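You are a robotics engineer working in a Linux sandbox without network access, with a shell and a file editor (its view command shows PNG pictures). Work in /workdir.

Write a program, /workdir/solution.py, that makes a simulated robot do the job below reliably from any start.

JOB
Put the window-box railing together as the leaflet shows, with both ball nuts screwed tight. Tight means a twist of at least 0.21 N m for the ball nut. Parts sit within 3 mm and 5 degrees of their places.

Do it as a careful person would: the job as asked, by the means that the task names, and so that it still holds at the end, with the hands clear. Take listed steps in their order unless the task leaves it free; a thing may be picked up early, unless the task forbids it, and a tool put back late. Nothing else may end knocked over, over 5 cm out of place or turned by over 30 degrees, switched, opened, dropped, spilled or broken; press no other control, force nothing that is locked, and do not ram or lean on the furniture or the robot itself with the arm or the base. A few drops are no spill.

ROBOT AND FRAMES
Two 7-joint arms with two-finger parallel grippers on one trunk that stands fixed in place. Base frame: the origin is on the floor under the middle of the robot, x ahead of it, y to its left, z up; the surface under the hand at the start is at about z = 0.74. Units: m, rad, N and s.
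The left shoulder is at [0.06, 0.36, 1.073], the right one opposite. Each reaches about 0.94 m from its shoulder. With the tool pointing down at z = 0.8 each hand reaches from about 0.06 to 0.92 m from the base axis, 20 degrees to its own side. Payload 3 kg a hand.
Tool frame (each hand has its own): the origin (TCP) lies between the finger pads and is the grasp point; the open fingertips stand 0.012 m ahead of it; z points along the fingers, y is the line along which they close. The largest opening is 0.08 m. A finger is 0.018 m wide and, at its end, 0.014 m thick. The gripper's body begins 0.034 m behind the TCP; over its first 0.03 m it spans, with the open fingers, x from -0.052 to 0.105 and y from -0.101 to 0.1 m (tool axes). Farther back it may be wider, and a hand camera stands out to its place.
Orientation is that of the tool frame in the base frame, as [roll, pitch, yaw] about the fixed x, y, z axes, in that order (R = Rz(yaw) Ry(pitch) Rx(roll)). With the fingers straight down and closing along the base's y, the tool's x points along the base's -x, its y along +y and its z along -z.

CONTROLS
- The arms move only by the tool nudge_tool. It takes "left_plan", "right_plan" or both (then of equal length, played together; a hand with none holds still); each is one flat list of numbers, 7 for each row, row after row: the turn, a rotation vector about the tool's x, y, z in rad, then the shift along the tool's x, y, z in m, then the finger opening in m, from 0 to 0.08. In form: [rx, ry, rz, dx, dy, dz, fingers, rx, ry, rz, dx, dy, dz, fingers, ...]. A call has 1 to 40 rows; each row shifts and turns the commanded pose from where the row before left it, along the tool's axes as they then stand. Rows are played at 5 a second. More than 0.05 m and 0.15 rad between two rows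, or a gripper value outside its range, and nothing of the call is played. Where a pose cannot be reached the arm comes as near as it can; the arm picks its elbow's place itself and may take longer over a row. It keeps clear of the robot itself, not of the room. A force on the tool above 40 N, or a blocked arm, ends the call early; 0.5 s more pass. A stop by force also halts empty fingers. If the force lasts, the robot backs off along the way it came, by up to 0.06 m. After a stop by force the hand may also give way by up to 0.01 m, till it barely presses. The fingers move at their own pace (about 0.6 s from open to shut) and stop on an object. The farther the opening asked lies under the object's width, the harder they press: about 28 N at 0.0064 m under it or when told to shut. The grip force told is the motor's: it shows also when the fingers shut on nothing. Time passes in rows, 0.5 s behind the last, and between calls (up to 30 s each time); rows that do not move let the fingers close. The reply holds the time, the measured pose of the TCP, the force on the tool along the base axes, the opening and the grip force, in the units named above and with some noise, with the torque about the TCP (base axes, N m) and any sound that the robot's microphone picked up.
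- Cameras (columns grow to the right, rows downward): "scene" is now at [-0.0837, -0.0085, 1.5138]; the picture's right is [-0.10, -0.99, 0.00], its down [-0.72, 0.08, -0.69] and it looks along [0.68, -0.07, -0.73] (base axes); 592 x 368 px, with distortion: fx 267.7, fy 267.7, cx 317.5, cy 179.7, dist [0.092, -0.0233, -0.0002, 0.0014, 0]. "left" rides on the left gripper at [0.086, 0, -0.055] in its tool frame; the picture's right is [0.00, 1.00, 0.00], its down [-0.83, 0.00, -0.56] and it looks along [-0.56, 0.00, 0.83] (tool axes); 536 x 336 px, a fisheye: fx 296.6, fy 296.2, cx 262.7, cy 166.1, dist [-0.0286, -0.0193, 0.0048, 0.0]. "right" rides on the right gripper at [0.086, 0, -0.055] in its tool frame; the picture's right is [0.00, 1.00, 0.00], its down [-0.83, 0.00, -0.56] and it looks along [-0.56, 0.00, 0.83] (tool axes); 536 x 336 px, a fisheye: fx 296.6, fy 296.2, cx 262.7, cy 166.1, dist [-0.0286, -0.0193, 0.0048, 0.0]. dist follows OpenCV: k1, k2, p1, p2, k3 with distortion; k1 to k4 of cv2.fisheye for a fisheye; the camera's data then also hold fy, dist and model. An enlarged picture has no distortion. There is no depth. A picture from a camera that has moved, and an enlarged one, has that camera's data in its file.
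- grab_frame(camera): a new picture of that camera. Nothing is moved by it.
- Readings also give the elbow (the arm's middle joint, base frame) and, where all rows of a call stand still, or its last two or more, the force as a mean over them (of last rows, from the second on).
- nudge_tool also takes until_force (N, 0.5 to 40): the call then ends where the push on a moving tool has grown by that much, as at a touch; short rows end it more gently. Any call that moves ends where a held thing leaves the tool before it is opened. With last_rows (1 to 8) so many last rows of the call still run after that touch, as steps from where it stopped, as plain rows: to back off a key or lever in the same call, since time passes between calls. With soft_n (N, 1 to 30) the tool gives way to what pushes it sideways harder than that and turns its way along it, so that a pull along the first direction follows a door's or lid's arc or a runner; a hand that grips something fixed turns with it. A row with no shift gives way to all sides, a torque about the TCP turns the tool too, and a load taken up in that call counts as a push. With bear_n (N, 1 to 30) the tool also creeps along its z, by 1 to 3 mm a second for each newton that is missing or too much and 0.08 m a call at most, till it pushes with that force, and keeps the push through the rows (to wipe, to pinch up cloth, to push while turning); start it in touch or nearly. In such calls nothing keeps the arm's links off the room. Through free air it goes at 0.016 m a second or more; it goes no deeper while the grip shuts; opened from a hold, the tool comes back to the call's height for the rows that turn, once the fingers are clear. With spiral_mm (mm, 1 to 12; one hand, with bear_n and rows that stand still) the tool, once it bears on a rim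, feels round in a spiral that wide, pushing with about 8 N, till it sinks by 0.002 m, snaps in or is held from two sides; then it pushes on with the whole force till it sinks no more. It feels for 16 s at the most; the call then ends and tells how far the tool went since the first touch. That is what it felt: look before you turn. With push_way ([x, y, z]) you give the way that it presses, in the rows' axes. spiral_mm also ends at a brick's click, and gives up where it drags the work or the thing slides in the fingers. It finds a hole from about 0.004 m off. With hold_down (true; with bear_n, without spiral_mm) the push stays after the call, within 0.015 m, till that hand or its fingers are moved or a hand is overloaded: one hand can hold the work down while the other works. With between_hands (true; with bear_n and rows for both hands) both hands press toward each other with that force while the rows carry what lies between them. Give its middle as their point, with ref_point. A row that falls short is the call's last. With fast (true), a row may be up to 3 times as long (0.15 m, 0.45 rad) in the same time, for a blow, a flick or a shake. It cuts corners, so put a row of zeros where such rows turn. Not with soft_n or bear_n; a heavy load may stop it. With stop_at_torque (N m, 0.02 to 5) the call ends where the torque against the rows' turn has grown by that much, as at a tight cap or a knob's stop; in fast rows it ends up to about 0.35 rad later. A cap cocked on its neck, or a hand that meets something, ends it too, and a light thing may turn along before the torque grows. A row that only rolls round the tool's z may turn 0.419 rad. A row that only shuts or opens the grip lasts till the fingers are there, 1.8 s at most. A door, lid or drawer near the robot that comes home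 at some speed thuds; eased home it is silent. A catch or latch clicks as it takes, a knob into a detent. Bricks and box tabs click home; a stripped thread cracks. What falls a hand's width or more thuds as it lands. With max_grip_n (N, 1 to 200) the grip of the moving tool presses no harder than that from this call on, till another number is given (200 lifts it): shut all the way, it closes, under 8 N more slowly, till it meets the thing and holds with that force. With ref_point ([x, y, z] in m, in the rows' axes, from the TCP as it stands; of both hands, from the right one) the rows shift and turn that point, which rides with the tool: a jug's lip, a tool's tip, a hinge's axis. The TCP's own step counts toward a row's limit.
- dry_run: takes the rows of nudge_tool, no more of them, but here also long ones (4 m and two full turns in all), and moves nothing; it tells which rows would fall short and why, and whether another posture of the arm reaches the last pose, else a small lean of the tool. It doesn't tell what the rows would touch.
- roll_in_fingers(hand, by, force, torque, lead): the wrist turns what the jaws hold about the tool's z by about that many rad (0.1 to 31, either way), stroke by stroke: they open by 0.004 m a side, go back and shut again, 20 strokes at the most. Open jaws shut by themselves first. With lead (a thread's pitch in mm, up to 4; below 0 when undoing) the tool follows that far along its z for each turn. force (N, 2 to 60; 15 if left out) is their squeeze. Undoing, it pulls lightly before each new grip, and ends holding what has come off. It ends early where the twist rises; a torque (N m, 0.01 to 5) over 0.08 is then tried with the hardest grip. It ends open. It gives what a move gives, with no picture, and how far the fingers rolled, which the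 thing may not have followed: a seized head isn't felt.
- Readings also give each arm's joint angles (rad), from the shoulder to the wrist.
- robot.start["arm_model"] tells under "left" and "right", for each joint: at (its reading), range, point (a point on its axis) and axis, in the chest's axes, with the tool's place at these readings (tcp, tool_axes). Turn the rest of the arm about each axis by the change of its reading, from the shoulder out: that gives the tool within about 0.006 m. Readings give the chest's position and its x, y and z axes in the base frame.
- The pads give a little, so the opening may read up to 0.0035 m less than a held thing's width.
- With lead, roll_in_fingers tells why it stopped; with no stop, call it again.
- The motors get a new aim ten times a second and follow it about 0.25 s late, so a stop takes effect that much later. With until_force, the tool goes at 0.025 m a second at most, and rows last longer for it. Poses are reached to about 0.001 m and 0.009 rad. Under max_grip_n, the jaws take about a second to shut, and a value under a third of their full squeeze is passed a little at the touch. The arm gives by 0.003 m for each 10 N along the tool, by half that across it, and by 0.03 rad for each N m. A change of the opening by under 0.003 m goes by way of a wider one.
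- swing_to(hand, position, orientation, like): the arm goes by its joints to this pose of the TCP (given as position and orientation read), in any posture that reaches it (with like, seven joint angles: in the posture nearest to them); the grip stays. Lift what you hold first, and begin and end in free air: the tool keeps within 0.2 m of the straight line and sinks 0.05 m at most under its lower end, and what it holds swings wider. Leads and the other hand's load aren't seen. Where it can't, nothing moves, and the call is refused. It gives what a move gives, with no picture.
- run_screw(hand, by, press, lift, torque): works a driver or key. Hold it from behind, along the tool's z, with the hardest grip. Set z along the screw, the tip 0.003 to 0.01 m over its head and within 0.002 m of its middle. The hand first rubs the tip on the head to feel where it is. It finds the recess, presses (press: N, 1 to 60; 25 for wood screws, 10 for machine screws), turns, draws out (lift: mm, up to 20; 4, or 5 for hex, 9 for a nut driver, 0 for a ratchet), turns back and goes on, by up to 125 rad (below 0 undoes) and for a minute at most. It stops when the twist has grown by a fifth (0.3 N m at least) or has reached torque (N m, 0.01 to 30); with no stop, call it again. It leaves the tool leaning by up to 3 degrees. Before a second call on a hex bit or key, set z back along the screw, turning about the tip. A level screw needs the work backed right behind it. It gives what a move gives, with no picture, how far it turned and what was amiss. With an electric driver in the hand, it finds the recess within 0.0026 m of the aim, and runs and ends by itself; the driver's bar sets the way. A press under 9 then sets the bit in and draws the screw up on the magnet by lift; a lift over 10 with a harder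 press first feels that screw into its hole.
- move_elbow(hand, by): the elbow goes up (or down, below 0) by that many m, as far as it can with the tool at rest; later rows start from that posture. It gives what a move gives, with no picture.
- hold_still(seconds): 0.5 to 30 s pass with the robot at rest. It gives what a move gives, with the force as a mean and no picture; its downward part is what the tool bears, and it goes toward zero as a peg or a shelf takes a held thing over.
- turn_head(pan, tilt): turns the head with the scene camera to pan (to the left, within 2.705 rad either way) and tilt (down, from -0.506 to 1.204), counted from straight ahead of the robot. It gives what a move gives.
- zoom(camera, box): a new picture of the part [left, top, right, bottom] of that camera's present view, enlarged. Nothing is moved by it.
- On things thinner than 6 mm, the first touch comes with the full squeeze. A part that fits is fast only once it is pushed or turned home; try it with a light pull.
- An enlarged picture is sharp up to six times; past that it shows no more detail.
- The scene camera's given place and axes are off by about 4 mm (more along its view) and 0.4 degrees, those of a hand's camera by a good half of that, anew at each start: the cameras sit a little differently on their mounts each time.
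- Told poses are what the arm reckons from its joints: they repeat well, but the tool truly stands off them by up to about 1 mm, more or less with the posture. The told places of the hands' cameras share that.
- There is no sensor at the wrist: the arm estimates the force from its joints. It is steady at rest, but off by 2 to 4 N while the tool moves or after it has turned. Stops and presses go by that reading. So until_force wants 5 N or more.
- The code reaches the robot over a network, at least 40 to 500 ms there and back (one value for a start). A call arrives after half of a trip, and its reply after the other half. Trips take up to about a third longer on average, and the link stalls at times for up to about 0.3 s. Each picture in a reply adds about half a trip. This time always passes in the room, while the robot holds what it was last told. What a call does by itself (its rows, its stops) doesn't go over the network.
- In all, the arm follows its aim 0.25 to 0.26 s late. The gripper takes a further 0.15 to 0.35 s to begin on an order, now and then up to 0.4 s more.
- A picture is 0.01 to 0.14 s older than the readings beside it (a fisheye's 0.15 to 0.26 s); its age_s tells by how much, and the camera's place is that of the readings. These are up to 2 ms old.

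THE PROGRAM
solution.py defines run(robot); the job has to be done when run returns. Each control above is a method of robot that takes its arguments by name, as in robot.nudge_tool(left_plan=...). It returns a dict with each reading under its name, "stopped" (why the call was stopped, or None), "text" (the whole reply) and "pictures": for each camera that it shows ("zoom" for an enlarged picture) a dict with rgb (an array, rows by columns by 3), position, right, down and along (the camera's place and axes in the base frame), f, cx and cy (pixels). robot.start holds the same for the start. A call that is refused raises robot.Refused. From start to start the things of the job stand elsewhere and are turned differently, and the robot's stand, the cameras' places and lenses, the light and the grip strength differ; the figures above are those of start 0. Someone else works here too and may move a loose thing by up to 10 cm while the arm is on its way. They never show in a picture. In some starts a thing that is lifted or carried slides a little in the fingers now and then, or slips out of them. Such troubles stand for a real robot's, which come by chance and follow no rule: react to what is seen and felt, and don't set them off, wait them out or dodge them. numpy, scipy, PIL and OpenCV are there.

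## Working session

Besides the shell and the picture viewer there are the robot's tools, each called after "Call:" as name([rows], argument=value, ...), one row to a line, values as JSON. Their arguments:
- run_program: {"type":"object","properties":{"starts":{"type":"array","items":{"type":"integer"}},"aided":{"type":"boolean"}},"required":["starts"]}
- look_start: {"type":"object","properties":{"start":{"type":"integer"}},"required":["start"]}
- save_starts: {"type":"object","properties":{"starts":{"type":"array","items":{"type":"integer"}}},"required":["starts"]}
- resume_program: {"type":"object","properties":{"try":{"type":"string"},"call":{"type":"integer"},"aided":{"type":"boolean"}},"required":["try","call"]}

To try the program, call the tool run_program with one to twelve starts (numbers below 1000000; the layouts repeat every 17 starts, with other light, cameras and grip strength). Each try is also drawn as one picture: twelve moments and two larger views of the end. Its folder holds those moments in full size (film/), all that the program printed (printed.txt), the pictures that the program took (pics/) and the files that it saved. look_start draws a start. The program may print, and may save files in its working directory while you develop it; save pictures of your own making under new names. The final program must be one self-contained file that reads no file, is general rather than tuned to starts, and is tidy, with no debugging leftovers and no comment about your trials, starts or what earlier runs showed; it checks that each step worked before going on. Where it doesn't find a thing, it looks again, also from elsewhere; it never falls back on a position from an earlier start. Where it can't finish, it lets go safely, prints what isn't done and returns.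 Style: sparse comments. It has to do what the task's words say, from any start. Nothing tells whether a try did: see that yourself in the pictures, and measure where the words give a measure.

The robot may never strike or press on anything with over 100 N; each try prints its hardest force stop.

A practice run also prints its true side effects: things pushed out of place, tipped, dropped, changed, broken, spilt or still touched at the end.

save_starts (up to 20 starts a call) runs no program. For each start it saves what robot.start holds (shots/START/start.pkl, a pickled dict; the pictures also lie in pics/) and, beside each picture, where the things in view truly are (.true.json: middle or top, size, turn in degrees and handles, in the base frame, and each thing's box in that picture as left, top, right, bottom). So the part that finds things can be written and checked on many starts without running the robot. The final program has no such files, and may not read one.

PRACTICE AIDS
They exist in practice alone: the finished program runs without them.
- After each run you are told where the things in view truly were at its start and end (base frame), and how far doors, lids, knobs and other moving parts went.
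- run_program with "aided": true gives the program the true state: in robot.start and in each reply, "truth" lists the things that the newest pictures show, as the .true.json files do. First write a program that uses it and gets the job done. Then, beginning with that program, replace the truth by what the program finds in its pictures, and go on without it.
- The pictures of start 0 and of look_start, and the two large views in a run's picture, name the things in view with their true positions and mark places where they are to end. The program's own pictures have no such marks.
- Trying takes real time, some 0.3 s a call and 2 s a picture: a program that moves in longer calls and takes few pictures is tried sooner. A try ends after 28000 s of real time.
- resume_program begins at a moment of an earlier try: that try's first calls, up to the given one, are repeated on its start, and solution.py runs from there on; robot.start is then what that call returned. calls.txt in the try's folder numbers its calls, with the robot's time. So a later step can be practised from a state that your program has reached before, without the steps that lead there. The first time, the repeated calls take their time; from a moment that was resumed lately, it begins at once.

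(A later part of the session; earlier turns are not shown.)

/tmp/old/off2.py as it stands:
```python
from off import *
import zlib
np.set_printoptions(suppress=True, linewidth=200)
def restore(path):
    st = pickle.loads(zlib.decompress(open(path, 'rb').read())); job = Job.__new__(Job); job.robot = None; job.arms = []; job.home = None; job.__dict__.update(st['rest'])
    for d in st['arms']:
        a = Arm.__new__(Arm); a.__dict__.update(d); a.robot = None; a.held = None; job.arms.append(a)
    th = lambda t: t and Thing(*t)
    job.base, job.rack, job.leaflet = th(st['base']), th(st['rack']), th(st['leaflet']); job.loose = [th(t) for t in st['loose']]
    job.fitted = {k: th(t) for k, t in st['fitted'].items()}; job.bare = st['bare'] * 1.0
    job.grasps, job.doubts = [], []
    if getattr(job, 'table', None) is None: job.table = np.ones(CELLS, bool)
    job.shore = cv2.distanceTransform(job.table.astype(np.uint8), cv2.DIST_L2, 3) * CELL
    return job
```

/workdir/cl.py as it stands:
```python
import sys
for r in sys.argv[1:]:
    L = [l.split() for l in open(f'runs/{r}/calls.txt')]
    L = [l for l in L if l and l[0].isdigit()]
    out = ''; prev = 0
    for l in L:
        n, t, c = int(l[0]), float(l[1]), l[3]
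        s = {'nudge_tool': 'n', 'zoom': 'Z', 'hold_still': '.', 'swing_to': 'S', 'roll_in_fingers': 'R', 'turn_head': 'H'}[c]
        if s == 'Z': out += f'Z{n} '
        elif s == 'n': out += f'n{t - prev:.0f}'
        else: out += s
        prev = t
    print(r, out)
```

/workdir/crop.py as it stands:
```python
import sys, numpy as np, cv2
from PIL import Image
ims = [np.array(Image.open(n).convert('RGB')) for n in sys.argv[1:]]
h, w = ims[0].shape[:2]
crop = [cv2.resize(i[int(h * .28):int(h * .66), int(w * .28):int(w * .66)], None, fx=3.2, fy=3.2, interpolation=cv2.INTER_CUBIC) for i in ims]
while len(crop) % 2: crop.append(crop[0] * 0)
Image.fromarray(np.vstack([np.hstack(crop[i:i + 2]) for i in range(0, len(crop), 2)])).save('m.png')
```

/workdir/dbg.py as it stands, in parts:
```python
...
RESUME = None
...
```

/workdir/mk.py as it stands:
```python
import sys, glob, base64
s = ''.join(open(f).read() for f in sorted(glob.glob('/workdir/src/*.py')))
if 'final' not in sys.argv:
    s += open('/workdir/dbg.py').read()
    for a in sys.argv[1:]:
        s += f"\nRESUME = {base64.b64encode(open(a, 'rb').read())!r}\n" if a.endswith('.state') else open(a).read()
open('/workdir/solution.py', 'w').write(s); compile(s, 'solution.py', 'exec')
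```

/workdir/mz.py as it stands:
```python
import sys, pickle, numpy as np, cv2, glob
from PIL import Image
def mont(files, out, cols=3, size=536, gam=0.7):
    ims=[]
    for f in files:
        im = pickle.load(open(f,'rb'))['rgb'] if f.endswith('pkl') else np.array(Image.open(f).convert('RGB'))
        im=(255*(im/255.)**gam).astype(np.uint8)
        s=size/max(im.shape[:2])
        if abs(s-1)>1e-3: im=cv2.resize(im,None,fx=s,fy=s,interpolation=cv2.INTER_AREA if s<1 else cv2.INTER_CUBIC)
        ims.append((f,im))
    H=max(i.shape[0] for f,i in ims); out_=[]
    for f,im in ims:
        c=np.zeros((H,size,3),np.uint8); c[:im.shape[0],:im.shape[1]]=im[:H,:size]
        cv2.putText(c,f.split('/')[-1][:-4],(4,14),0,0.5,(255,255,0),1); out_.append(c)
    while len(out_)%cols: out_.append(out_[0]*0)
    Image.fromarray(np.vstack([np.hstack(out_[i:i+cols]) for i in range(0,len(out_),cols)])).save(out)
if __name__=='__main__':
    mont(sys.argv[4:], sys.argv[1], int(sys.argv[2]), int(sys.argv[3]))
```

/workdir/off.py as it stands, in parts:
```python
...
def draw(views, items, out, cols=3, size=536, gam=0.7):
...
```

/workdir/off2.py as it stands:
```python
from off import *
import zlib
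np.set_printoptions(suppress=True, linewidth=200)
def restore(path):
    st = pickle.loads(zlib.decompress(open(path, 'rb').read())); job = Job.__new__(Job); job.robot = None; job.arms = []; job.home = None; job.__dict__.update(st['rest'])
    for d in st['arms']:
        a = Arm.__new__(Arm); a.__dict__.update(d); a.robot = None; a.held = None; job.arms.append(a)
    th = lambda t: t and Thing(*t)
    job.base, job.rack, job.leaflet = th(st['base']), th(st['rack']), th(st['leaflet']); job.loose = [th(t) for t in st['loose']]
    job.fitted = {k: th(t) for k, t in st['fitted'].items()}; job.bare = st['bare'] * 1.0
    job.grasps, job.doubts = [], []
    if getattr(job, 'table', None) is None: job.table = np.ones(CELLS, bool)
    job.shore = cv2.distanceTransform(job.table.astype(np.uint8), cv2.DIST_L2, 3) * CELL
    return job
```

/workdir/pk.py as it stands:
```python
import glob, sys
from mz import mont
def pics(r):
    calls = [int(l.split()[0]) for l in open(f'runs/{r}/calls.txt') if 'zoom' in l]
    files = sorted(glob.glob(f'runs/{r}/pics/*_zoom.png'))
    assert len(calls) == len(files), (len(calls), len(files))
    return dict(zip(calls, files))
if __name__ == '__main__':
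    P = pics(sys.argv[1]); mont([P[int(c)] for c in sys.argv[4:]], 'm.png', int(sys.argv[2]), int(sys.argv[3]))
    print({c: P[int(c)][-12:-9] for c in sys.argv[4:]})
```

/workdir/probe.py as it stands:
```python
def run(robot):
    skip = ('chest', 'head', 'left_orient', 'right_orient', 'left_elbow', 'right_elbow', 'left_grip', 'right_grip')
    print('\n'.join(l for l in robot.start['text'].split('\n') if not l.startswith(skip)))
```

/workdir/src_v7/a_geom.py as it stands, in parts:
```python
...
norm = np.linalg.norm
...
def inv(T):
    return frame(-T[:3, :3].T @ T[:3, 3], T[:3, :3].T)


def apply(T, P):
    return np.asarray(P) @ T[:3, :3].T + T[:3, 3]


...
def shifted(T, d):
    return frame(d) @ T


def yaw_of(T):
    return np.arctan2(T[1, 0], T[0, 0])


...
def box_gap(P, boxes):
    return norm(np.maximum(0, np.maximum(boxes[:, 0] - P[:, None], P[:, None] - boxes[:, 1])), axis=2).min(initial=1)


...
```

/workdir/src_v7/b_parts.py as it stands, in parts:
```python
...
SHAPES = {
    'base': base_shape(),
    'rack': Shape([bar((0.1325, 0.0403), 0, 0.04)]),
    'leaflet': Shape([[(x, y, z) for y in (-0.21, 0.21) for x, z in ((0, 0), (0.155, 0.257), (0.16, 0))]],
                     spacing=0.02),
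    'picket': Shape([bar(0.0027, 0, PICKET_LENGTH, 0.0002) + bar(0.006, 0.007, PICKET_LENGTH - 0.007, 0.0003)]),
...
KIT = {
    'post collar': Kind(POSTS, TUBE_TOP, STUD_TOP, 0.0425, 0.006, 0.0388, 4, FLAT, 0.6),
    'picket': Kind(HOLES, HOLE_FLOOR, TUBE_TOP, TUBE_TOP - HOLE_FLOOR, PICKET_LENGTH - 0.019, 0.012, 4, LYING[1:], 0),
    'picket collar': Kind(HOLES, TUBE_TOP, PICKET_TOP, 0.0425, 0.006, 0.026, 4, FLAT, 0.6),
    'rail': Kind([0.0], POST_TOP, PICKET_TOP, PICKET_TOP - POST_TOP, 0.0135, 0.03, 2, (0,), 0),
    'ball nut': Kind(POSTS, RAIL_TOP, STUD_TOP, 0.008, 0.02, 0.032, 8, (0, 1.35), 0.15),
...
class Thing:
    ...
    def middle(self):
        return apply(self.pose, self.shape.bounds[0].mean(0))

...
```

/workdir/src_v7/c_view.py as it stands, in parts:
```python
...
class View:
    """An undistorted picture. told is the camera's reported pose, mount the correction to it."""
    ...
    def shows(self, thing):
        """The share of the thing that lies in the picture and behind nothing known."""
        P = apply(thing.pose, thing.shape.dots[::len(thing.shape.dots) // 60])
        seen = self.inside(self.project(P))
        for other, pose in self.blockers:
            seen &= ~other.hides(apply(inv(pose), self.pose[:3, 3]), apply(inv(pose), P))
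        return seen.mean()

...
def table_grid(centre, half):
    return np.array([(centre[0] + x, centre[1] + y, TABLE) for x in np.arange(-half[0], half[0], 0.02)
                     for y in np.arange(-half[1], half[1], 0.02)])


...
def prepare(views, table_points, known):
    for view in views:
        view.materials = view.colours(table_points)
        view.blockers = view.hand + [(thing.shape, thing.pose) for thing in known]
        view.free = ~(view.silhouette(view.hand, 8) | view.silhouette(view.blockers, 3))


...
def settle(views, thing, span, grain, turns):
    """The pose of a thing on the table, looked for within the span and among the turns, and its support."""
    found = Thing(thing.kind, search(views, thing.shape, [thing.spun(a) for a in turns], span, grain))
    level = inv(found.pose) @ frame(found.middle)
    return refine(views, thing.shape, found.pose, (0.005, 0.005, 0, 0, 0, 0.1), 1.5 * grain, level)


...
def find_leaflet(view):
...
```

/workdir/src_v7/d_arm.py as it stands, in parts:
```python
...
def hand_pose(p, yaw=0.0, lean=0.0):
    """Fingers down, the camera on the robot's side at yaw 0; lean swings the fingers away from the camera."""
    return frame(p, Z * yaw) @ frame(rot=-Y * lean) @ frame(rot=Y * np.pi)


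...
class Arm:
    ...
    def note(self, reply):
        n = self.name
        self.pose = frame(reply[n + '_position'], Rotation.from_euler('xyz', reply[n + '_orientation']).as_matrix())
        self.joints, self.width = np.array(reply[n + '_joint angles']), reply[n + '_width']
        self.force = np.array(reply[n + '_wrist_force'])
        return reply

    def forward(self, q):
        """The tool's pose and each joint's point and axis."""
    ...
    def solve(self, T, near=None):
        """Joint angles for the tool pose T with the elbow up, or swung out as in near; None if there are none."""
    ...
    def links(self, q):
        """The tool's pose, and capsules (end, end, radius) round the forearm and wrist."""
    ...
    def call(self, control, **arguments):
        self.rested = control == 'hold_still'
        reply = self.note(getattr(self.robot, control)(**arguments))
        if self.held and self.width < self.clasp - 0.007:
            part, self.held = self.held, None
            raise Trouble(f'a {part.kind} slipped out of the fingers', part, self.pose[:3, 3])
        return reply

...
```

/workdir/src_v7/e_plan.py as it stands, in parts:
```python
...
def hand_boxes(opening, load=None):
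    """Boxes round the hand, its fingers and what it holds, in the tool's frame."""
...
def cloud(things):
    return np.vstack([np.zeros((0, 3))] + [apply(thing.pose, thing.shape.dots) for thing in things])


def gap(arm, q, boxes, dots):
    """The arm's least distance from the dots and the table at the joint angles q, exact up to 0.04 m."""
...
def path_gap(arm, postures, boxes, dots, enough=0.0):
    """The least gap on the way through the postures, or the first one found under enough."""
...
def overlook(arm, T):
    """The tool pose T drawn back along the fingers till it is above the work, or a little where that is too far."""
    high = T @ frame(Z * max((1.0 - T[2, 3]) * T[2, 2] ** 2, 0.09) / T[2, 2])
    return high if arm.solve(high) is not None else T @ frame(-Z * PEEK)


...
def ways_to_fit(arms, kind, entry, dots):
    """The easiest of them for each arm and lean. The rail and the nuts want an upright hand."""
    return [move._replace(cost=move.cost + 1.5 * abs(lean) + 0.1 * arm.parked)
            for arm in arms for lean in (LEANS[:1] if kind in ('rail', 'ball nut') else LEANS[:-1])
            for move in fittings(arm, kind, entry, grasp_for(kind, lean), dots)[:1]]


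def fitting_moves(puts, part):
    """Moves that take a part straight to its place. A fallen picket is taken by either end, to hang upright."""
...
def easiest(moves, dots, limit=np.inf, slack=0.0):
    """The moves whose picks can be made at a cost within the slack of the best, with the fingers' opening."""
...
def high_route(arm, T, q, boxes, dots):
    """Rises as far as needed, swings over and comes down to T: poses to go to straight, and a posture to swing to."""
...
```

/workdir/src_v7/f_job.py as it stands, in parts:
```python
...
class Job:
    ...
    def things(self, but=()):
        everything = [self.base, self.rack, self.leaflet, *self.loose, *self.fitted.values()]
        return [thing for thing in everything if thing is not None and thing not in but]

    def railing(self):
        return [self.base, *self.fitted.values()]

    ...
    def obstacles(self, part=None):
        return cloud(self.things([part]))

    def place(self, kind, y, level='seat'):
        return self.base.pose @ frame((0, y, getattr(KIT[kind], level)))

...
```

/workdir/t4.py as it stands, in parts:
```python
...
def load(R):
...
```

View /workdir/m.png

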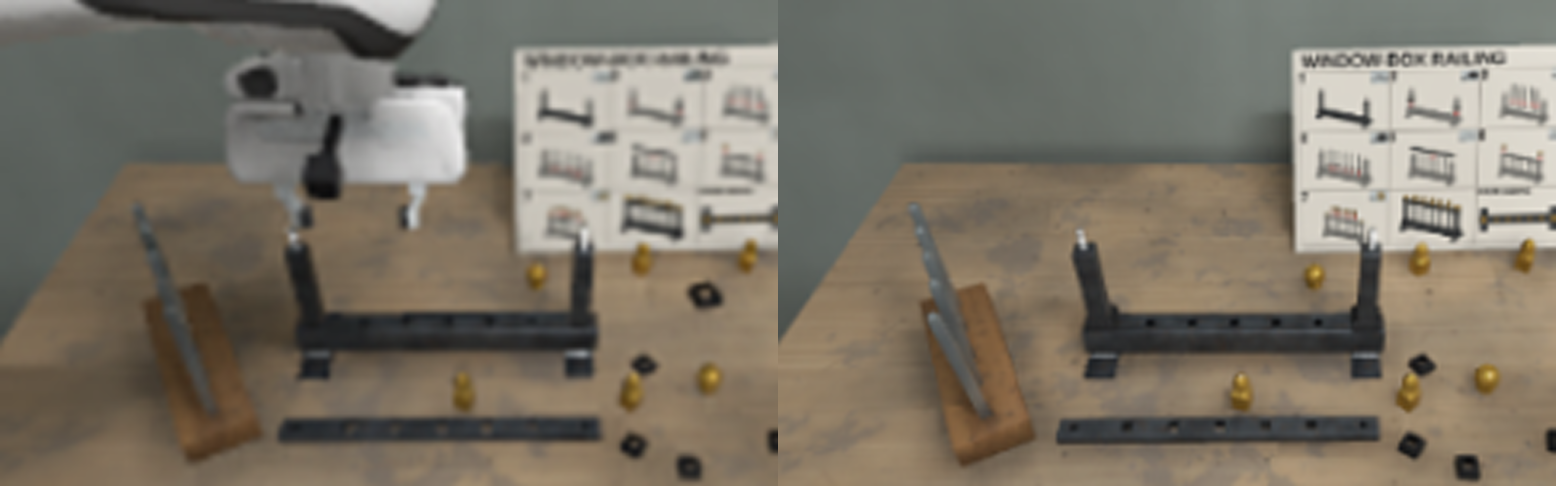

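```bash
cd /workdir && cp probe.py solution.py
```

```text
(no output)
```

Call:
resume_program(try="033_start55", call=122)

```text
start 55: the program ran to its end; ended at 271 s after 0 calls; force stops 0; side effects: none; picture: runs/037_start55/film.png
truly, at the start (base frame, m): picket middle [0.5, 0.368, 0.848], turned -61.0 degrees; small collar middle [0.441, -0.194, 0.748], turned 179.0 degrees; finial middle [0.798, -0.338, 0.768], turned 144.0 degrees; picket middle [0.546, 0.393, 0.848], turned -61.0 degrees; small collar middle [0.472, -0.132, 0.748], turned -123.0 degrees; finial middle [0.538, -0.135, 0.768], turned 46.0 degrees; picket middle [0.591, 0.418, 0.848], turned -61.0 degrees; small collar middle [0.598, -0.16, 0.748], turned 31.0 degrees; finial middle [0.685, -0.411, 0.768], turned 20.0 degrees; picket middle [0.637, 0.443, 0.848], turned -61.0 degrees; small collar middle [0.551, -0.452, 0.748], turned 72.0 degrees; finial middle [0.791, -0.179, 0.768], turned -148.0 degrees; picket middle [0.683, 0.468, 0.848], turned -61.0 degrees; small collar middle [0.478, -0.307, 0.748], turned -101.0 degrees; finial middle [0.539, 0.075, 0.768], turned -19.0 degrees; top rail middle [0.495, 0.1, 0.747], turned -90.0 degrees
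truly, at the end (base frame, m): picket middle [0.495, 0.376, 0.848], turned -63.0 degrees; small collar middle [0.441, -0.194, 0.748], turned 179.0 degrees; finial middle [0.798, -0.338, 0.768], turned 144.0 degrees; picket middle [0.543, 0.397, 0.848], turned -62.0 degrees; small collar middle [0.472, -0.132, 0.748], turned -123.0 degrees; finial middle [0.538, -0.135, 0.768], turned 46.0 degrees; picket middle [0.589, 0.421, 0.848], turned -63.0 degrees; small collar middle [0.598, -0.16, 0.748], turned 31.0 degrees; finial middle [0.685, -0.411, 0.768], turned 20.0 degrees; picket middle [0.635, 0.445, 0.848], turned -63.0 degrees; small collar middle [0.551, -0.452, 0.748], turned 72.0 degrees; finial middle [0.791, -0.179, 0.768], turned -148.0 degrees; picket middle [0.682, 0.469, 0.848], turned -63.0 degrees; small collar middle [0.478, -0.307, 0.748], turned -101.0 degrees; finial middle [0.539, 0.075, 0.768], turned -19.0 degrees; top rail middle [0.495, 0.1, 0.747], turned -90.0 degrees
time_s: 271.2
left_position: [0.3, 0.6211, 1.1499]
left_wrist_force: [0.3, -0.2, -2.0]
left_wrist_torque: [-0.14, 0.06, 0.08]
left_width: 0.0799
left_joint angles: [-0.817, -0.651, -0.01, 2.477, -0.002, 1.316, -0.225]
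right_position: [0.5787, 0.2761, 1.0003]
right_wrist_force: [0.4, 2.0, -1.1]
right_wrist_torque: [-0.24, -0.07, -0.13]
right_width: 0.0498
right_joint angles: [1.508, 0.916, -0.74, 1.379, -0.951, 0.616, -1.269]
right joints allow a turn about the tool's z of: [4.189, -2.443]
```

```bash
cd /workdir && cp final_v7.py solution.py; python3 crop.py runs/034_start55/film/09_237s.png runs/037*/film/11*
```

```text
(no output)
```

View /workdir/m.png

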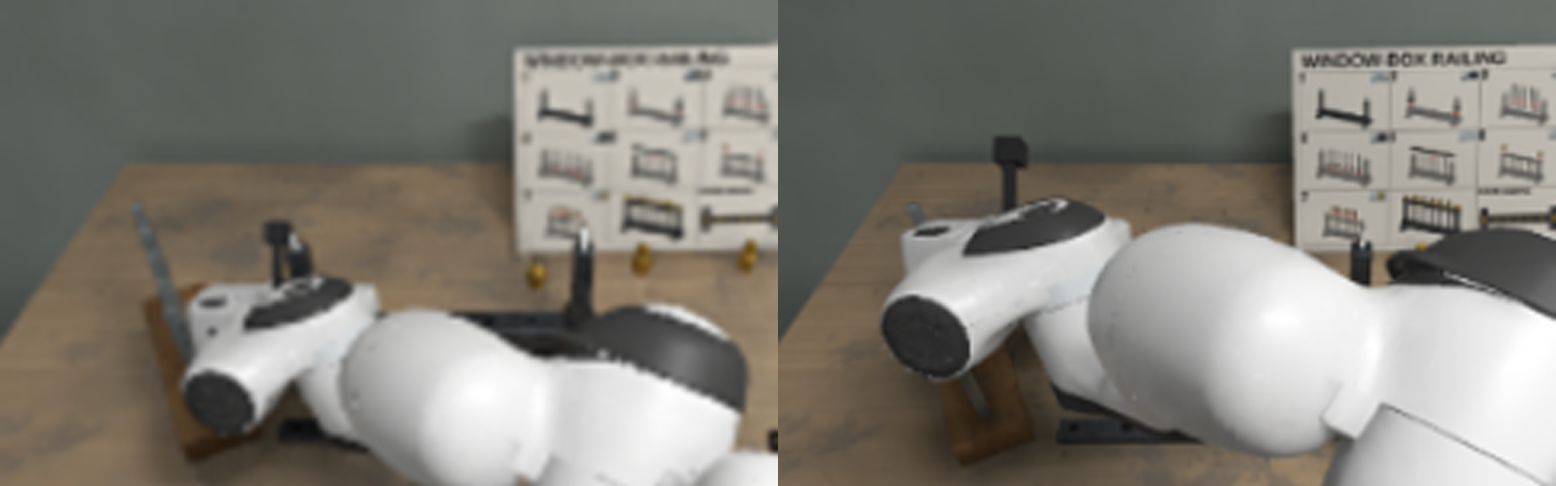

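```bash
cd /workdir && cat > t37.py <<'EOF'
from off2 import *
job = restore('runs/035_start55/s0124.state'); arm = job.arms[0]
a = np.array([1.508, 0.916, -0.74, 1.379, -0.951, 0.616, -1.269]); b = np.array([-0.834, -0.651, 0.007, 2.478, 0.007, 1.318, -0.232])
dots = job.obstacles(); boxes = hand_boxes(0.05)
for t in np.linspace(0, 0.5, 26):
    q = a + t * (b - a); T, caps = arm.links(q)
    print(round(t, 2), T[:3, 3].round(3), T[:3, 2].round(2), 'gap', round(gap(arm, q, boxes, dots), 4), 'hand', round(box_gap(apply(inv(T), dots), boxes), 4), 'lowest', apply(T, np.array([c for box in boxes for c in itertools.product(*box.T)]))[:, 2].min().round(3))
print(path_gap(arm, [a, b], boxes, dots))
print(arm.joints)
arm.pose = arm.forward(arm.joints)[0]
T = hand_pose((0.3, arm.side * 0.62, 1.15), arm.side * 0.6)
print([s[:3, 3] if s.ndim == 2 else s for s in high_route(arm, T, arm.solve(T), boxes, dots) or []])
EOF
python3 t37.py; grep -h "swing" runs/035_start55/log.txt | head -3; grep -n -i "swing" -A3 start0/*.txt 2>/dev/null | head
```

```text
0.0 [0.578 0.276 1.   ] [ 0.93 -0.   -0.36] gap 0.0437 hand 0.0437 lowest 0.967
0.02 [0.604 0.247 1.004] [ 0.92 -0.06 -0.39] gap 0.0537 hand 0.0537 lowest 0.973
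0.04 [0.627 0.217 1.009] [ 0.91 -0.11 -0.41] gap 0.0571 hand 0.0571 lowest 0.978
0.06 [0.648 0.186 1.013] [ 0.89 -0.16 -0.44] gap 0.0748 hand 0.0748 lowest 0.984
0.08 [0.667 0.155 1.017] [ 0.86 -0.21 -0.46] gap 0.2278 hand 0.0884 lowest 0.989
0.1 [0.684 0.123 1.021] [ 0.84 -0.25 -0.49] gap 0.253 hand 0.1082 lowest 0.995
0.12 [0.7   0.091 1.025] [ 0.81 -0.29 -0.51] gap 0.2585 hand 0.1114 lowest 1.001
0.14 [0.713 0.059 1.028] [ 0.78 -0.33 -0.54] gap 0.2624 hand 0.0918 lowest 1.004
0.16 [0.724 0.027 1.032] [ 0.74 -0.36 -0.56] gap 0.2646 hand 0.0767 lowest 1.007
0.18 [ 0.733 -0.005  1.035] [ 0.71 -0.39 -0.59] gap 0.068 hand 0.068 lowest 1.009
0.2 [ 0.74  -0.036  1.039] [ 0.67 -0.42 -0.61] gap 0.0676 hand 0.0676 lowest 1.012
0.22 [ 0.746 -0.067  1.042] [ 0.63 -0.44 -0.64] gap 0.073 hand 0.073 lowest 1.014
0.24 [ 0.75  -0.098  1.045] [ 0.59 -0.46 -0.66] gap 0.2756 hand 0.0843 lowest 1.017
0.26 [ 0.752 -0.129  1.049] [ 0.55 -0.47 -0.68] gap 0.2789 hand 0.0992 lowest 1.02
0.28 [ 0.753 -0.158  1.052] [ 0.52 -0.49 -0.71] gap 0.2825 hand 0.116 lowest 1.023
0.3 [ 0.752 -0.187  1.055] [ 0.48 -0.49 -0.73] gap 0.2864 hand 0.1302 lowest 1.026
0.32 [ 0.749 -0.216  1.059] [ 0.44 -0.5  -0.75] gap 0.2906 hand 0.1438 lowest 1.029
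0.34 [ 0.746 -0.243  1.062] [ 0.4  -0.5  -0.77] gap 0.2949 hand 0.159 lowest 1.033
0.36 [ 0.741 -0.27   1.066] [ 0.37 -0.5  -0.79] gap 0.2995 hand 0.1753 lowest 1.036
0.38 [ 0.735 -0.296  1.069] [ 0.33 -0.49 -0.8 ] gap 0.3044 hand 0.1923 lowest 1.04
0.4 [ 0.727 -0.32   1.073] [ 0.3  -0.49 -0.82] gap 0.3094 hand 0.2098 lowest 1.043
0.42 [ 0.719 -0.344  1.076] [ 0.26 -0.48 -0.84] gap 0.3147 hand 0.2276 lowest 1.047
0.44 [ 0.71  -0.367  1.08 ] [ 0.23 -0.47 -0.85] gap 0.3201 hand 0.2455 lowest 1.051
0.46 [ 0.7   -0.389  1.084] [ 0.2  -0.45 -0.87] gap 0.3256 hand 0.2627 lowest 1.055
0.48 [ 0.689 -0.41   1.087] [ 0.18 -0.44 -0.88] gap 0.3313 hand 0.2657 lowest 1.06
0.5 [ 0.677 -0.431  1.091] [ 0.15 -0.42 -0.89] gap 0.3371 hand 0.2705 lowest 1.064
0.04367934607860796
[ 1.171  1.002 -0.241  1.271 -1.433  0.805 -0.988]
[array([0.58226338, 0.27308355, 1.        ]), array([-0.82577745, -0.65401889,  0.        ,  2.47964978,  0.00005758,  1.31609716, -0.22564535])]
  #1 2.5 swing r   p[0.2995, -0.6204, 1.1497] w0.0799 F[1.2, -0.6, -1.3] M[-0.06, 0.15, -0.05] q[0.0, 2.5, 0.0, 1.3, -0.2] 
  #2 4.9 swing l   p[0.2998, 0.6199, 1.15] w0.0799 F[3.7, -0.7, 0.8] M[0.05, 0.34, 0.01] q[0.0, 2.5, 0.0, 1.3, -0.2] 
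  #7 14.8 swing r   p[0.4835, -0.1163, 1.0942] w0.0799 F[-0.7, -2.0, 1.1] M[0.01, -0.12, -0.16] q[0.1, 2.0, 0.1, 1.4, 0.4] 
```

```bash
cd /workdir && grep -h REFUSED runs/03[1]*/log.txt runs/028*/log.txt runs/027*/log.txt runs/01*/log.txt runs/00*/log.txt | cut -c1-330 | sed 's/#[0-9]*//' | sort | uniq -c | sort -rn | head; cat > exp14.py <<'EOF'

def run(robot):
    arm = Arm(robot, 'right') if 'arm_model' in robot.start and 'right' in robot.start['pictures'] else None
    st = _pk.loads(_zl.decompress(_b64.b64decode(RESUME)))
    arm = Arm.__new__(Arm); arm.__dict__.update(st['arms'][0]); arm.robot = robot; arm.held = None; arm.note(robot.start)
    base = Thing(*st['base']); a = arm.joints.copy()
    def measure(tag):
        views = [View(robot.zoom(camera='scene', box=[220, 120, 380, 240])['pictures']['zoom'])]
        pose, s = settle(views, base, 0.03, 0.002, (-0.02, 0, 0.02)); print(tag, 'base', pose[:2, 3].round(4), round(s, 2))
    def swing(q):
        T = arm.forward(q)[0]; t = robot.hold_still(seconds=0.5)['time_s']; q0 = arm.joints.copy()
        r = arm.call('swing_to', hand='right', position=T[:3, 3].tolist(), like=q.tolist(), orientation=Rotation.from_matrix(T[:3, :3]).as_euler('xyz').tolist())
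        P = np.array([arm.forward(q0 + s * (q - q0))[0][:3, 3] for s in np.linspace(0, 1, 30)]); d = (P[-1] - P[0]) / norm(P[-1] - P[0])
        print('  swing', round(r['time_s'] - t, 1), 's, max joint', np.abs(q - q0).max().round(2), 'bulge', norm(np.cross(P - P[0], d), axis=1).max().round(3), 'miss', np.abs(arm.joints - q).max().round(3), r['stopped'], [l for l in r['text'].split('\n') if not l.startswith(('time_s', 'left', 'right_', 'chest', 'head', 'right joints'))])
    b = arm.solve(hand_pose((0.3, -0.62, 1.15), -0.6))
    for s in (1 / 3, 2 / 3, 1): swing(a + s * (b - a))
    measure('after staged')
    for s in (2 / 3, 1 / 3, 0): swing(a + s * (b - a))
    swing(b); measure('after whole')
EOF
python3 mk.py runs/035_start55/s0124.state exp14.py
```

```text
     37    swing_to REFUSED it found no way there; nothing moved
```

Call:
resume_program(try="033_start55", call=122)

```text
start 55: the program ran to its end; ended at 300 s after 16 calls; force stops 0; side effects: none; picture: runs/038_start55/film.png
truly, at the start (base frame, m): picket middle [0.5, 0.368, 0.848], turned -61.0 degrees; small collar middle [0.441, -0.194, 0.748], turned 179.0 degrees; finial middle [0.798, -0.338, 0.768], turned 144.0 degrees; picket middle [0.546, 0.393, 0.848], turned -61.0 degrees; small collar middle [0.472, -0.132, 0.748], turned -123.0 degrees; finial middle [0.538, -0.135, 0.768], turned 46.0 degrees; picket middle [0.591, 0.418, 0.848], turned -61.0 degrees; small collar middle [0.598, -0.16, 0.748], turned 31.0 degrees; finial middle [0.685, -0.411, 0.768], turned 20.0 degrees; picket middle [0.637, 0.443, 0.848], turned -61.0 degrees; small collar middle [0.551, -0.452, 0.748], turned 72.0 degrees; finial middle [0.791, -0.179, 0.768], turned -148.0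 degrees; picket middle [0.683, 0.468, 0.848], turned -61.0 degrees; small collar middle [0.478, -0.307, 0.748], turned -101.0 degrees; finial middle [0.539, 0.075, 0.768], turned -19.0 degrees; top rail middle [0.495, 0.1, 0.747], turned -90.0 degrees
truly, at the end (base frame, m): picket middle [0.495, 0.376, 0.848], turned -63.0 degrees; small collar middle [0.441, -0.194, 0.748], turned 179.0 degrees; finial middle [0.798, -0.338, 0.768], turned 144.0 degrees; picket middle [0.543, 0.397, 0.848], turned -62.0 degrees; small collar middle [0.472, -0.132, 0.748], turned -123.0 degrees; finial middle [0.538, -0.135, 0.768], turned 46.0 degrees; picket middle [0.589, 0.421, 0.848], turned -63.0 degrees; small collar middle [0.598, -0.16, 0.748], turned 31.0 degrees; finial middle [0.685, -0.411, 0.768], turned 20.0 degrees; picket middle [0.635, 0.445, 0.848], turned -63.0 degrees; small collar middle [0.551, -0.452, 0.748], turned 72.0 degrees; finial middle [0.791, -0.179, 0.768], turned -148.0 degrees; picket middle [0.682, 0.469, 0.848], turned -63.0 degrees; small collar middle [0.478, -0.307, 0.748], turned -101.0 degrees; finial middle [0.539, 0.075, 0.768], turned -19.0 degrees; top rail middle [0.495, 0.1, 0.747], turned -90.0 degrees
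  swing 2.2 s, max joint 0.78 bulge 0.06 miss 0.034 None []
  swing 2.0 s, max joint 0.75 bulge 0.039 miss 0.013 None []
  swing 2.2 s, max joint 0.79 bulge 0.026 miss 0.007 None []
after staged base [0.6472 0.1043] 0.72
  swing 2.9 s, max joint 0.79 bulge 0.026 miss 0.006 None []
  swing 2.1 s, max joint 0.77 bulge 0.039 miss 0.025 None []
  swing 2.9 s, max joint 0.8 bulge 0.06 miss 0.039 None []
  swing 5.4 s, max joint 2.31 bulge 0.317 miss 0.005 None []
after whole base [0.6473 0.1041] 0.71
```

```bash
cd /workdir && cp final_v7.py solution.py
```

```text
(no output)
```

```bash
cd /workdir && python3 - <<'EOF'
s = open('exp14.py').read()
i = s.index("    for s in (1 / 3, 2 / 3, 1)")
s = s[:i] + """    swing(b); measure('after whole')
    for k in range(3):
        for s in (2 / 3, 1 / 3, 0): swing(a + s * (b - a))
        swing(b); measure('after whole')
"""
s = s.replace("t = robot.hold_still(seconds=0.5)['time_s']; ", "t = last[0]; ").replace("        P = np.array([arm.forward(q0", "        last[0] = r['time_s']\n        if np.abs(q - q0).max() < 1: return\n        P = np.array([arm.forward(q0").replace("a = arm.joints.copy()", "a = arm.joints.copy(); last = [robot.start['time_s']]")
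open('exp15.py', 'w').write(s)
EOF
python3 mk.py runs/035_start55/s0124.state exp15.py
```

```text
(no output)
```

Call:
resume_program(try="033_start55", call=122)

```text
start 55: the program ran to its end; ended at 312 s after 17 calls; force stops 0; side effects: none; picture: runs/039_start55/film.png
truly, at the start (base frame, m): picket middle [0.5, 0.368, 0.848], turned -61.0 degrees; small collar middle [0.441, -0.194, 0.748], turned 179.0 degrees; finial middle [0.798, -0.338, 0.768], turned 144.0 degrees; picket middle [0.546, 0.393, 0.848], turned -61.0 degrees; small collar middle [0.472, -0.132, 0.748], turned -123.0 degrees; finial middle [0.538, -0.135, 0.768], turned 46.0 degrees; picket middle [0.591, 0.418, 0.848], turned -61.0 degrees; small collar middle [0.598, -0.16, 0.748], turned 31.0 degrees; finial middle [0.685, -0.411, 0.768], turned 20.0 degrees; picket middle [0.637, 0.443, 0.848], turned -61.0 degrees; small collar middle [0.551, -0.452, 0.748], turned 72.0 degrees; finial middle [0.791, -0.179, 0.768], turned -148.0 degrees; picket middle [0.683, 0.468, 0.848], turned -61.0 degrees; small collar middle [0.478, -0.307, 0.748], turned -101.0 degrees; finial middle [0.539, 0.075, 0.768], turned -19.0 degrees; top rail middle [0.495, 0.1, 0.747], turned -90.0 degrees
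truly, at the end (base frame, m): picket middle [0.495, 0.376, 0.848], turned -63.0 degrees; small collar middle [0.441, -0.194, 0.748], turned 179.0 degrees; finial middle [0.798, -0.338, 0.768], turned 144.0 degrees; picket middle [0.543, 0.397, 0.848], turned -62.0 degrees; small collar middle [0.472, -0.132, 0.748], turned -123.0 degrees; finial middle [0.538, -0.135, 0.768], turned 46.0 degrees; picket middle [0.589, 0.421, 0.848], turned -63.0 degrees; small collar middle [0.594, -0.185, 0.748], turned 24.0 degrees; finial middle [0.685, -0.411, 0.768], turned 20.0 degrees; picket middle [0.635, 0.445, 0.848], turned -63.0 degrees; small collar middle [0.551, -0.452, 0.748], turned 72.0 degrees; finial middle [0.791, -0.179, 0.768], turned -148.0 degrees; picket middle [0.682, 0.469, 0.848], turned -63.0 degrees; small collar middle [0.478, -0.307, 0.748], turned -101.0 degrees; finial middle [0.539, 0.075, 0.768], turned -19.0 degrees; top rail middle [0.495, 0.1, 0.747], turned -90.0 degrees
  swing 4.7 s, max joint 2.33 bulge 0.319 miss 0.007 None []
after whole base [0.6472 0.1043] 0.72
  swing 5.4 s, max joint 2.31 bulge 0.318 miss 0.008 None []
after whole base [0.6472 0.1042] 0.73
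  swing 4.7 s, max joint 2.32 bulge 0.318 miss 0.007 None []
after whole base [0.6474 0.1041] 0.72
  swing 4.7 s, max joint 2.31 bulge 0.319 miss 0.01 None []
after whole base [0.6389 0.0725] 0.29
```

```bash
cd /workdir && cp final_v7.py solution.py
```

```text
(no output)
```

```bash
cd /workdir && python3 pk.py 033_start55 4 380 229 235 238 241 244 554 563 564 567 579 580 583; sed -n 554,582p runs/033_start55/calls.txt | awk '{printf "%s:%s:%s ", $1,$2,substr($4,1,2)}'; python3 cl.py 033_start54 033_start56 033_start57 033_start58 033_start59 033_start60 033_start61 033_start62 033_start63 | sed 's/S\.Z9 .*Z64 //' > /tmp/cl.txt
```

```text
{'229': '266', '235': '272', '238': '275', '241': '278', '244': '281', '554': '609', '563': '618', '564': '619', '567': '622', '579': '634', '580': '635', '583': '638'}
554:1501.2:zo 555:1503.5:nu 556:1505.3:nu 557:1506.5:nu 558:1507.8:nu 559:1508.9:nu 560:1511.0:nu 561:1514.9:sw 562:1516.1:ho 563:1516.3:zo 564:1517.9:zo 565:1521.2:sw 566:1522.3:ho 567:1522.5:zo 568:1524.8:nu 569:1527.2:nu 570:1528.5:nu 571:1529.9:nu 572:1531.1:nu 573:1532.3:nu 574:1533.8:nu 575:1534.8:nu 576:1537.1:nu 577:1539.2:sw 578:1540.4:ho 579:1540.6:zo 580:1542.1:zo 581:1547.3:sw 582:1548.5:ho 
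```

View /workdir/m.png

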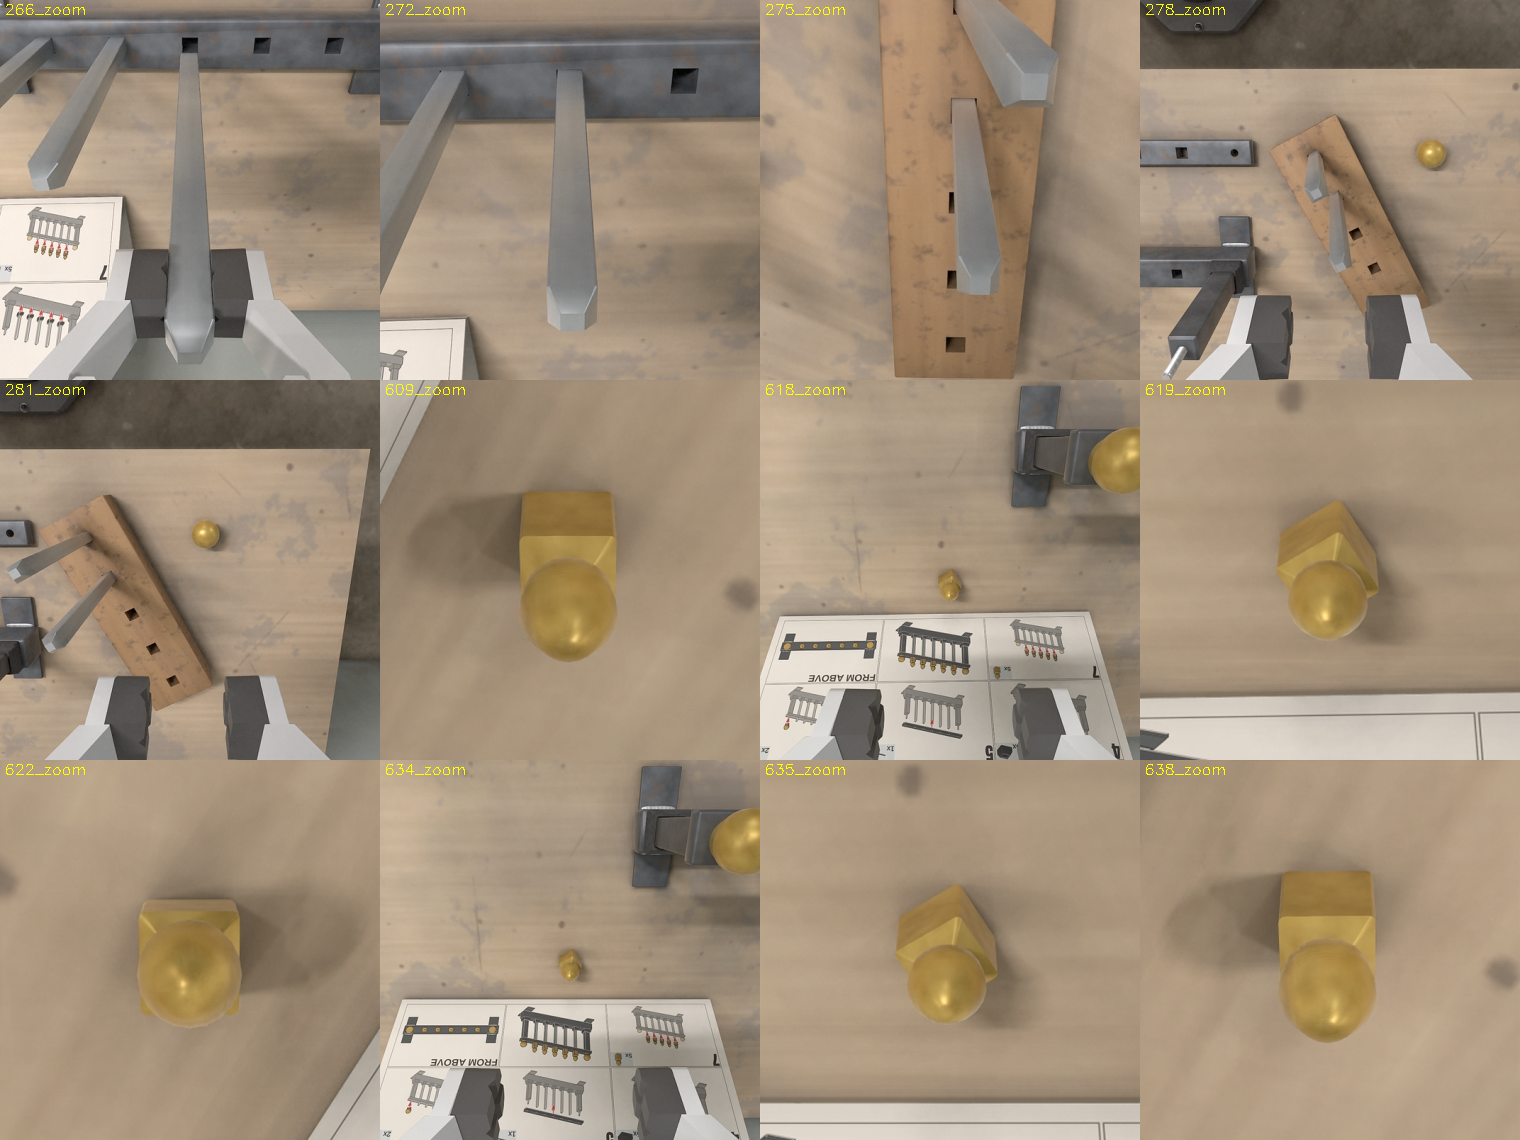

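```bash
cd /workdir && cat > t38.py <<'EOF'
from off2 import *
from pk import pics
P = pics('033_start55')
job = restore('runs/035_start55/s0139.state'); arm = job.arms[0]
job.base.pose = shifted(job.base.pose, (0, -0.011, 0))
for k in KIT:
    for y in KIT[k].places: job.fitted[k, y] = Thing(k, job.place(k, y))
part = min(job.loose, key=lambda p: norm(p.middle[:2] - (0.791, -0.179))); job.loose = [part]
print(part.middle, job.leaflet.pose[:3, 3], np.degrees(yaw_of(job.leaflet.pose)))
for c in (554, 567, 583):
    j = json.load(open(P[c][:-3] + 'json')); cam = np.array(j['position']); print(c, cam, j['along'], j['right'])
puts = ways_to_fit(job.arms, 'finial', job.place('finial', 0.112, 'entry'), cloud(job.things([part])))
for m in easiest(fitting_moves(puts, part), job.obstacles(part), np.inf, 0.7):
    T = m.source @ m.grasp; O = overlook(m.arm, T); q = m.arm.solve(T)
    print(m.arm.name, round(m.cost, 2), 'open', m.opening, 'z', T[:3, 2].round(2), 'yaw', np.degrees(yaw_of(T)).round(), 'cam', (O @ m.arm.camera)[:3, 3].round(3), 'q', q.round(2),
          'gaps leaflet %.3f railing %.3f' % tuple(gap(m.arm, q, hand_boxes(m.opening), cloud(t)) for t in ([job.leaflet], job.railing())))
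EOF
python3 t38.py
```

```text
[ 0.79034291 -0.17856222  0.76775   ] [ 0.86349418 -0.1967744   0.74      ] 1.5708922959076252
554 [ 0.8588 -0.2868  1.035 ] [-0.3631, 0.5707, -0.7365] [-0.848, -0.5301, 0.0072]
567 [ 0.7688 -0.1432  1.0601] [0.2243, -0.3711, -0.9011] [0.8514, 0.5244, -0.004]
583 [ 0.8573 -0.2881  1.0345] [-0.3566, 0.5823, -0.7306] [-0.8538, -0.5205, 0.0019]
right 1.25 open 0.041999999999999996 z [-0.08  0.13 -0.99] yaw -58.0 cam [ 0.858 -0.287  1.035] q [ 0.22  1.1   0.    1.12  0.17  0.98 -2.01] gaps leaflet 0.008 railing 0.011
right 1.3 open 0.041999999999999996 z [-0.08  0.13 -0.99] yaw 122.0 cam [ 0.769 -0.144  1.06 ] q [0.22 1.1  0.   1.12 0.17 0.98 1.13] gaps leaflet 0.008 railing 0.011
right 1.4 open 0.032 z [-0.08  0.13 -0.99] yaw 122.0 cam [ 0.769 -0.144  1.06 ] q [0.22 1.1  0.   1.12 0.17 0.98 1.13] gaps leaflet 0.008 railing 0.011
```

```bash
cd /workdir && cat > t39.py <<'EOF'
from off2 import *
from pk import pics
P = pics('033_start55')
job = restore('runs/035_start55/s0139.state'); arm = job.arms[0]
def V(c, mount=None):
    j = json.load(open(P[c][:-3] + 'json')); j['rgb'] = np.array(Image.open(P[c]).convert('RGB')); v = View(j, mount); v.name = str(c); return v
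sv = [V(5), V(6)]; prepare(sv, table_grid((0.62, 0), (0.21, 0.5)), [])
pose, s = max((find_leaflet(v) for v in sv), key=lambda f: f[1]); print('scene', pose[:3, 3].round(4), np.degrees(yaw_of(pose)).round(1), s)
views = [V(c, arm.mount) for c in (9, 12, 15, 18, 21, 563, 579)]
lf = Thing('leaflet', pose)
for v in views: print(v.name, round(v.shows(lf), 2))
for vs in (views[:5], views[5:6], views[6:]):
    p, s = settle(vs, lf, 0.024, 0.003, (-0.04, -0.02, 0, 0.02, 0.04)); print(p[:3, 3].round(4), np.degrees(yaw_of(p)).round(1), round(s, 2))
draw(views[1:] , [(SHAPES['leaflet'], pose)], 'm.png')
EOF
python3 t39.py; tail -5 off.py
```

```text
scene [ 0.8635 -0.1968  0.74  ] 1.6 0.6123234916559692
9 0.0
12 0.0
15 0.23
18 0.41
21 0.25
563 0.52
579 0.52
[ 0.8376 -0.2012  0.74  ] 1.1 0.59
[ 0.8421 -0.1969  0.74  ] 0.7 0.86
[ 0.8504 -0.1946  0.74  ] -0.2 0.85
def truth(n):
    T = {}
    for c in ('scene', 'left', 'right'):
        for t in json.load(open(f'/workdir/shots/{n % 17}/pics/000_{c}.true.json'))['things']: T[(t['name'], tuple(t['centre']))] = t
    return list(T.values())
```

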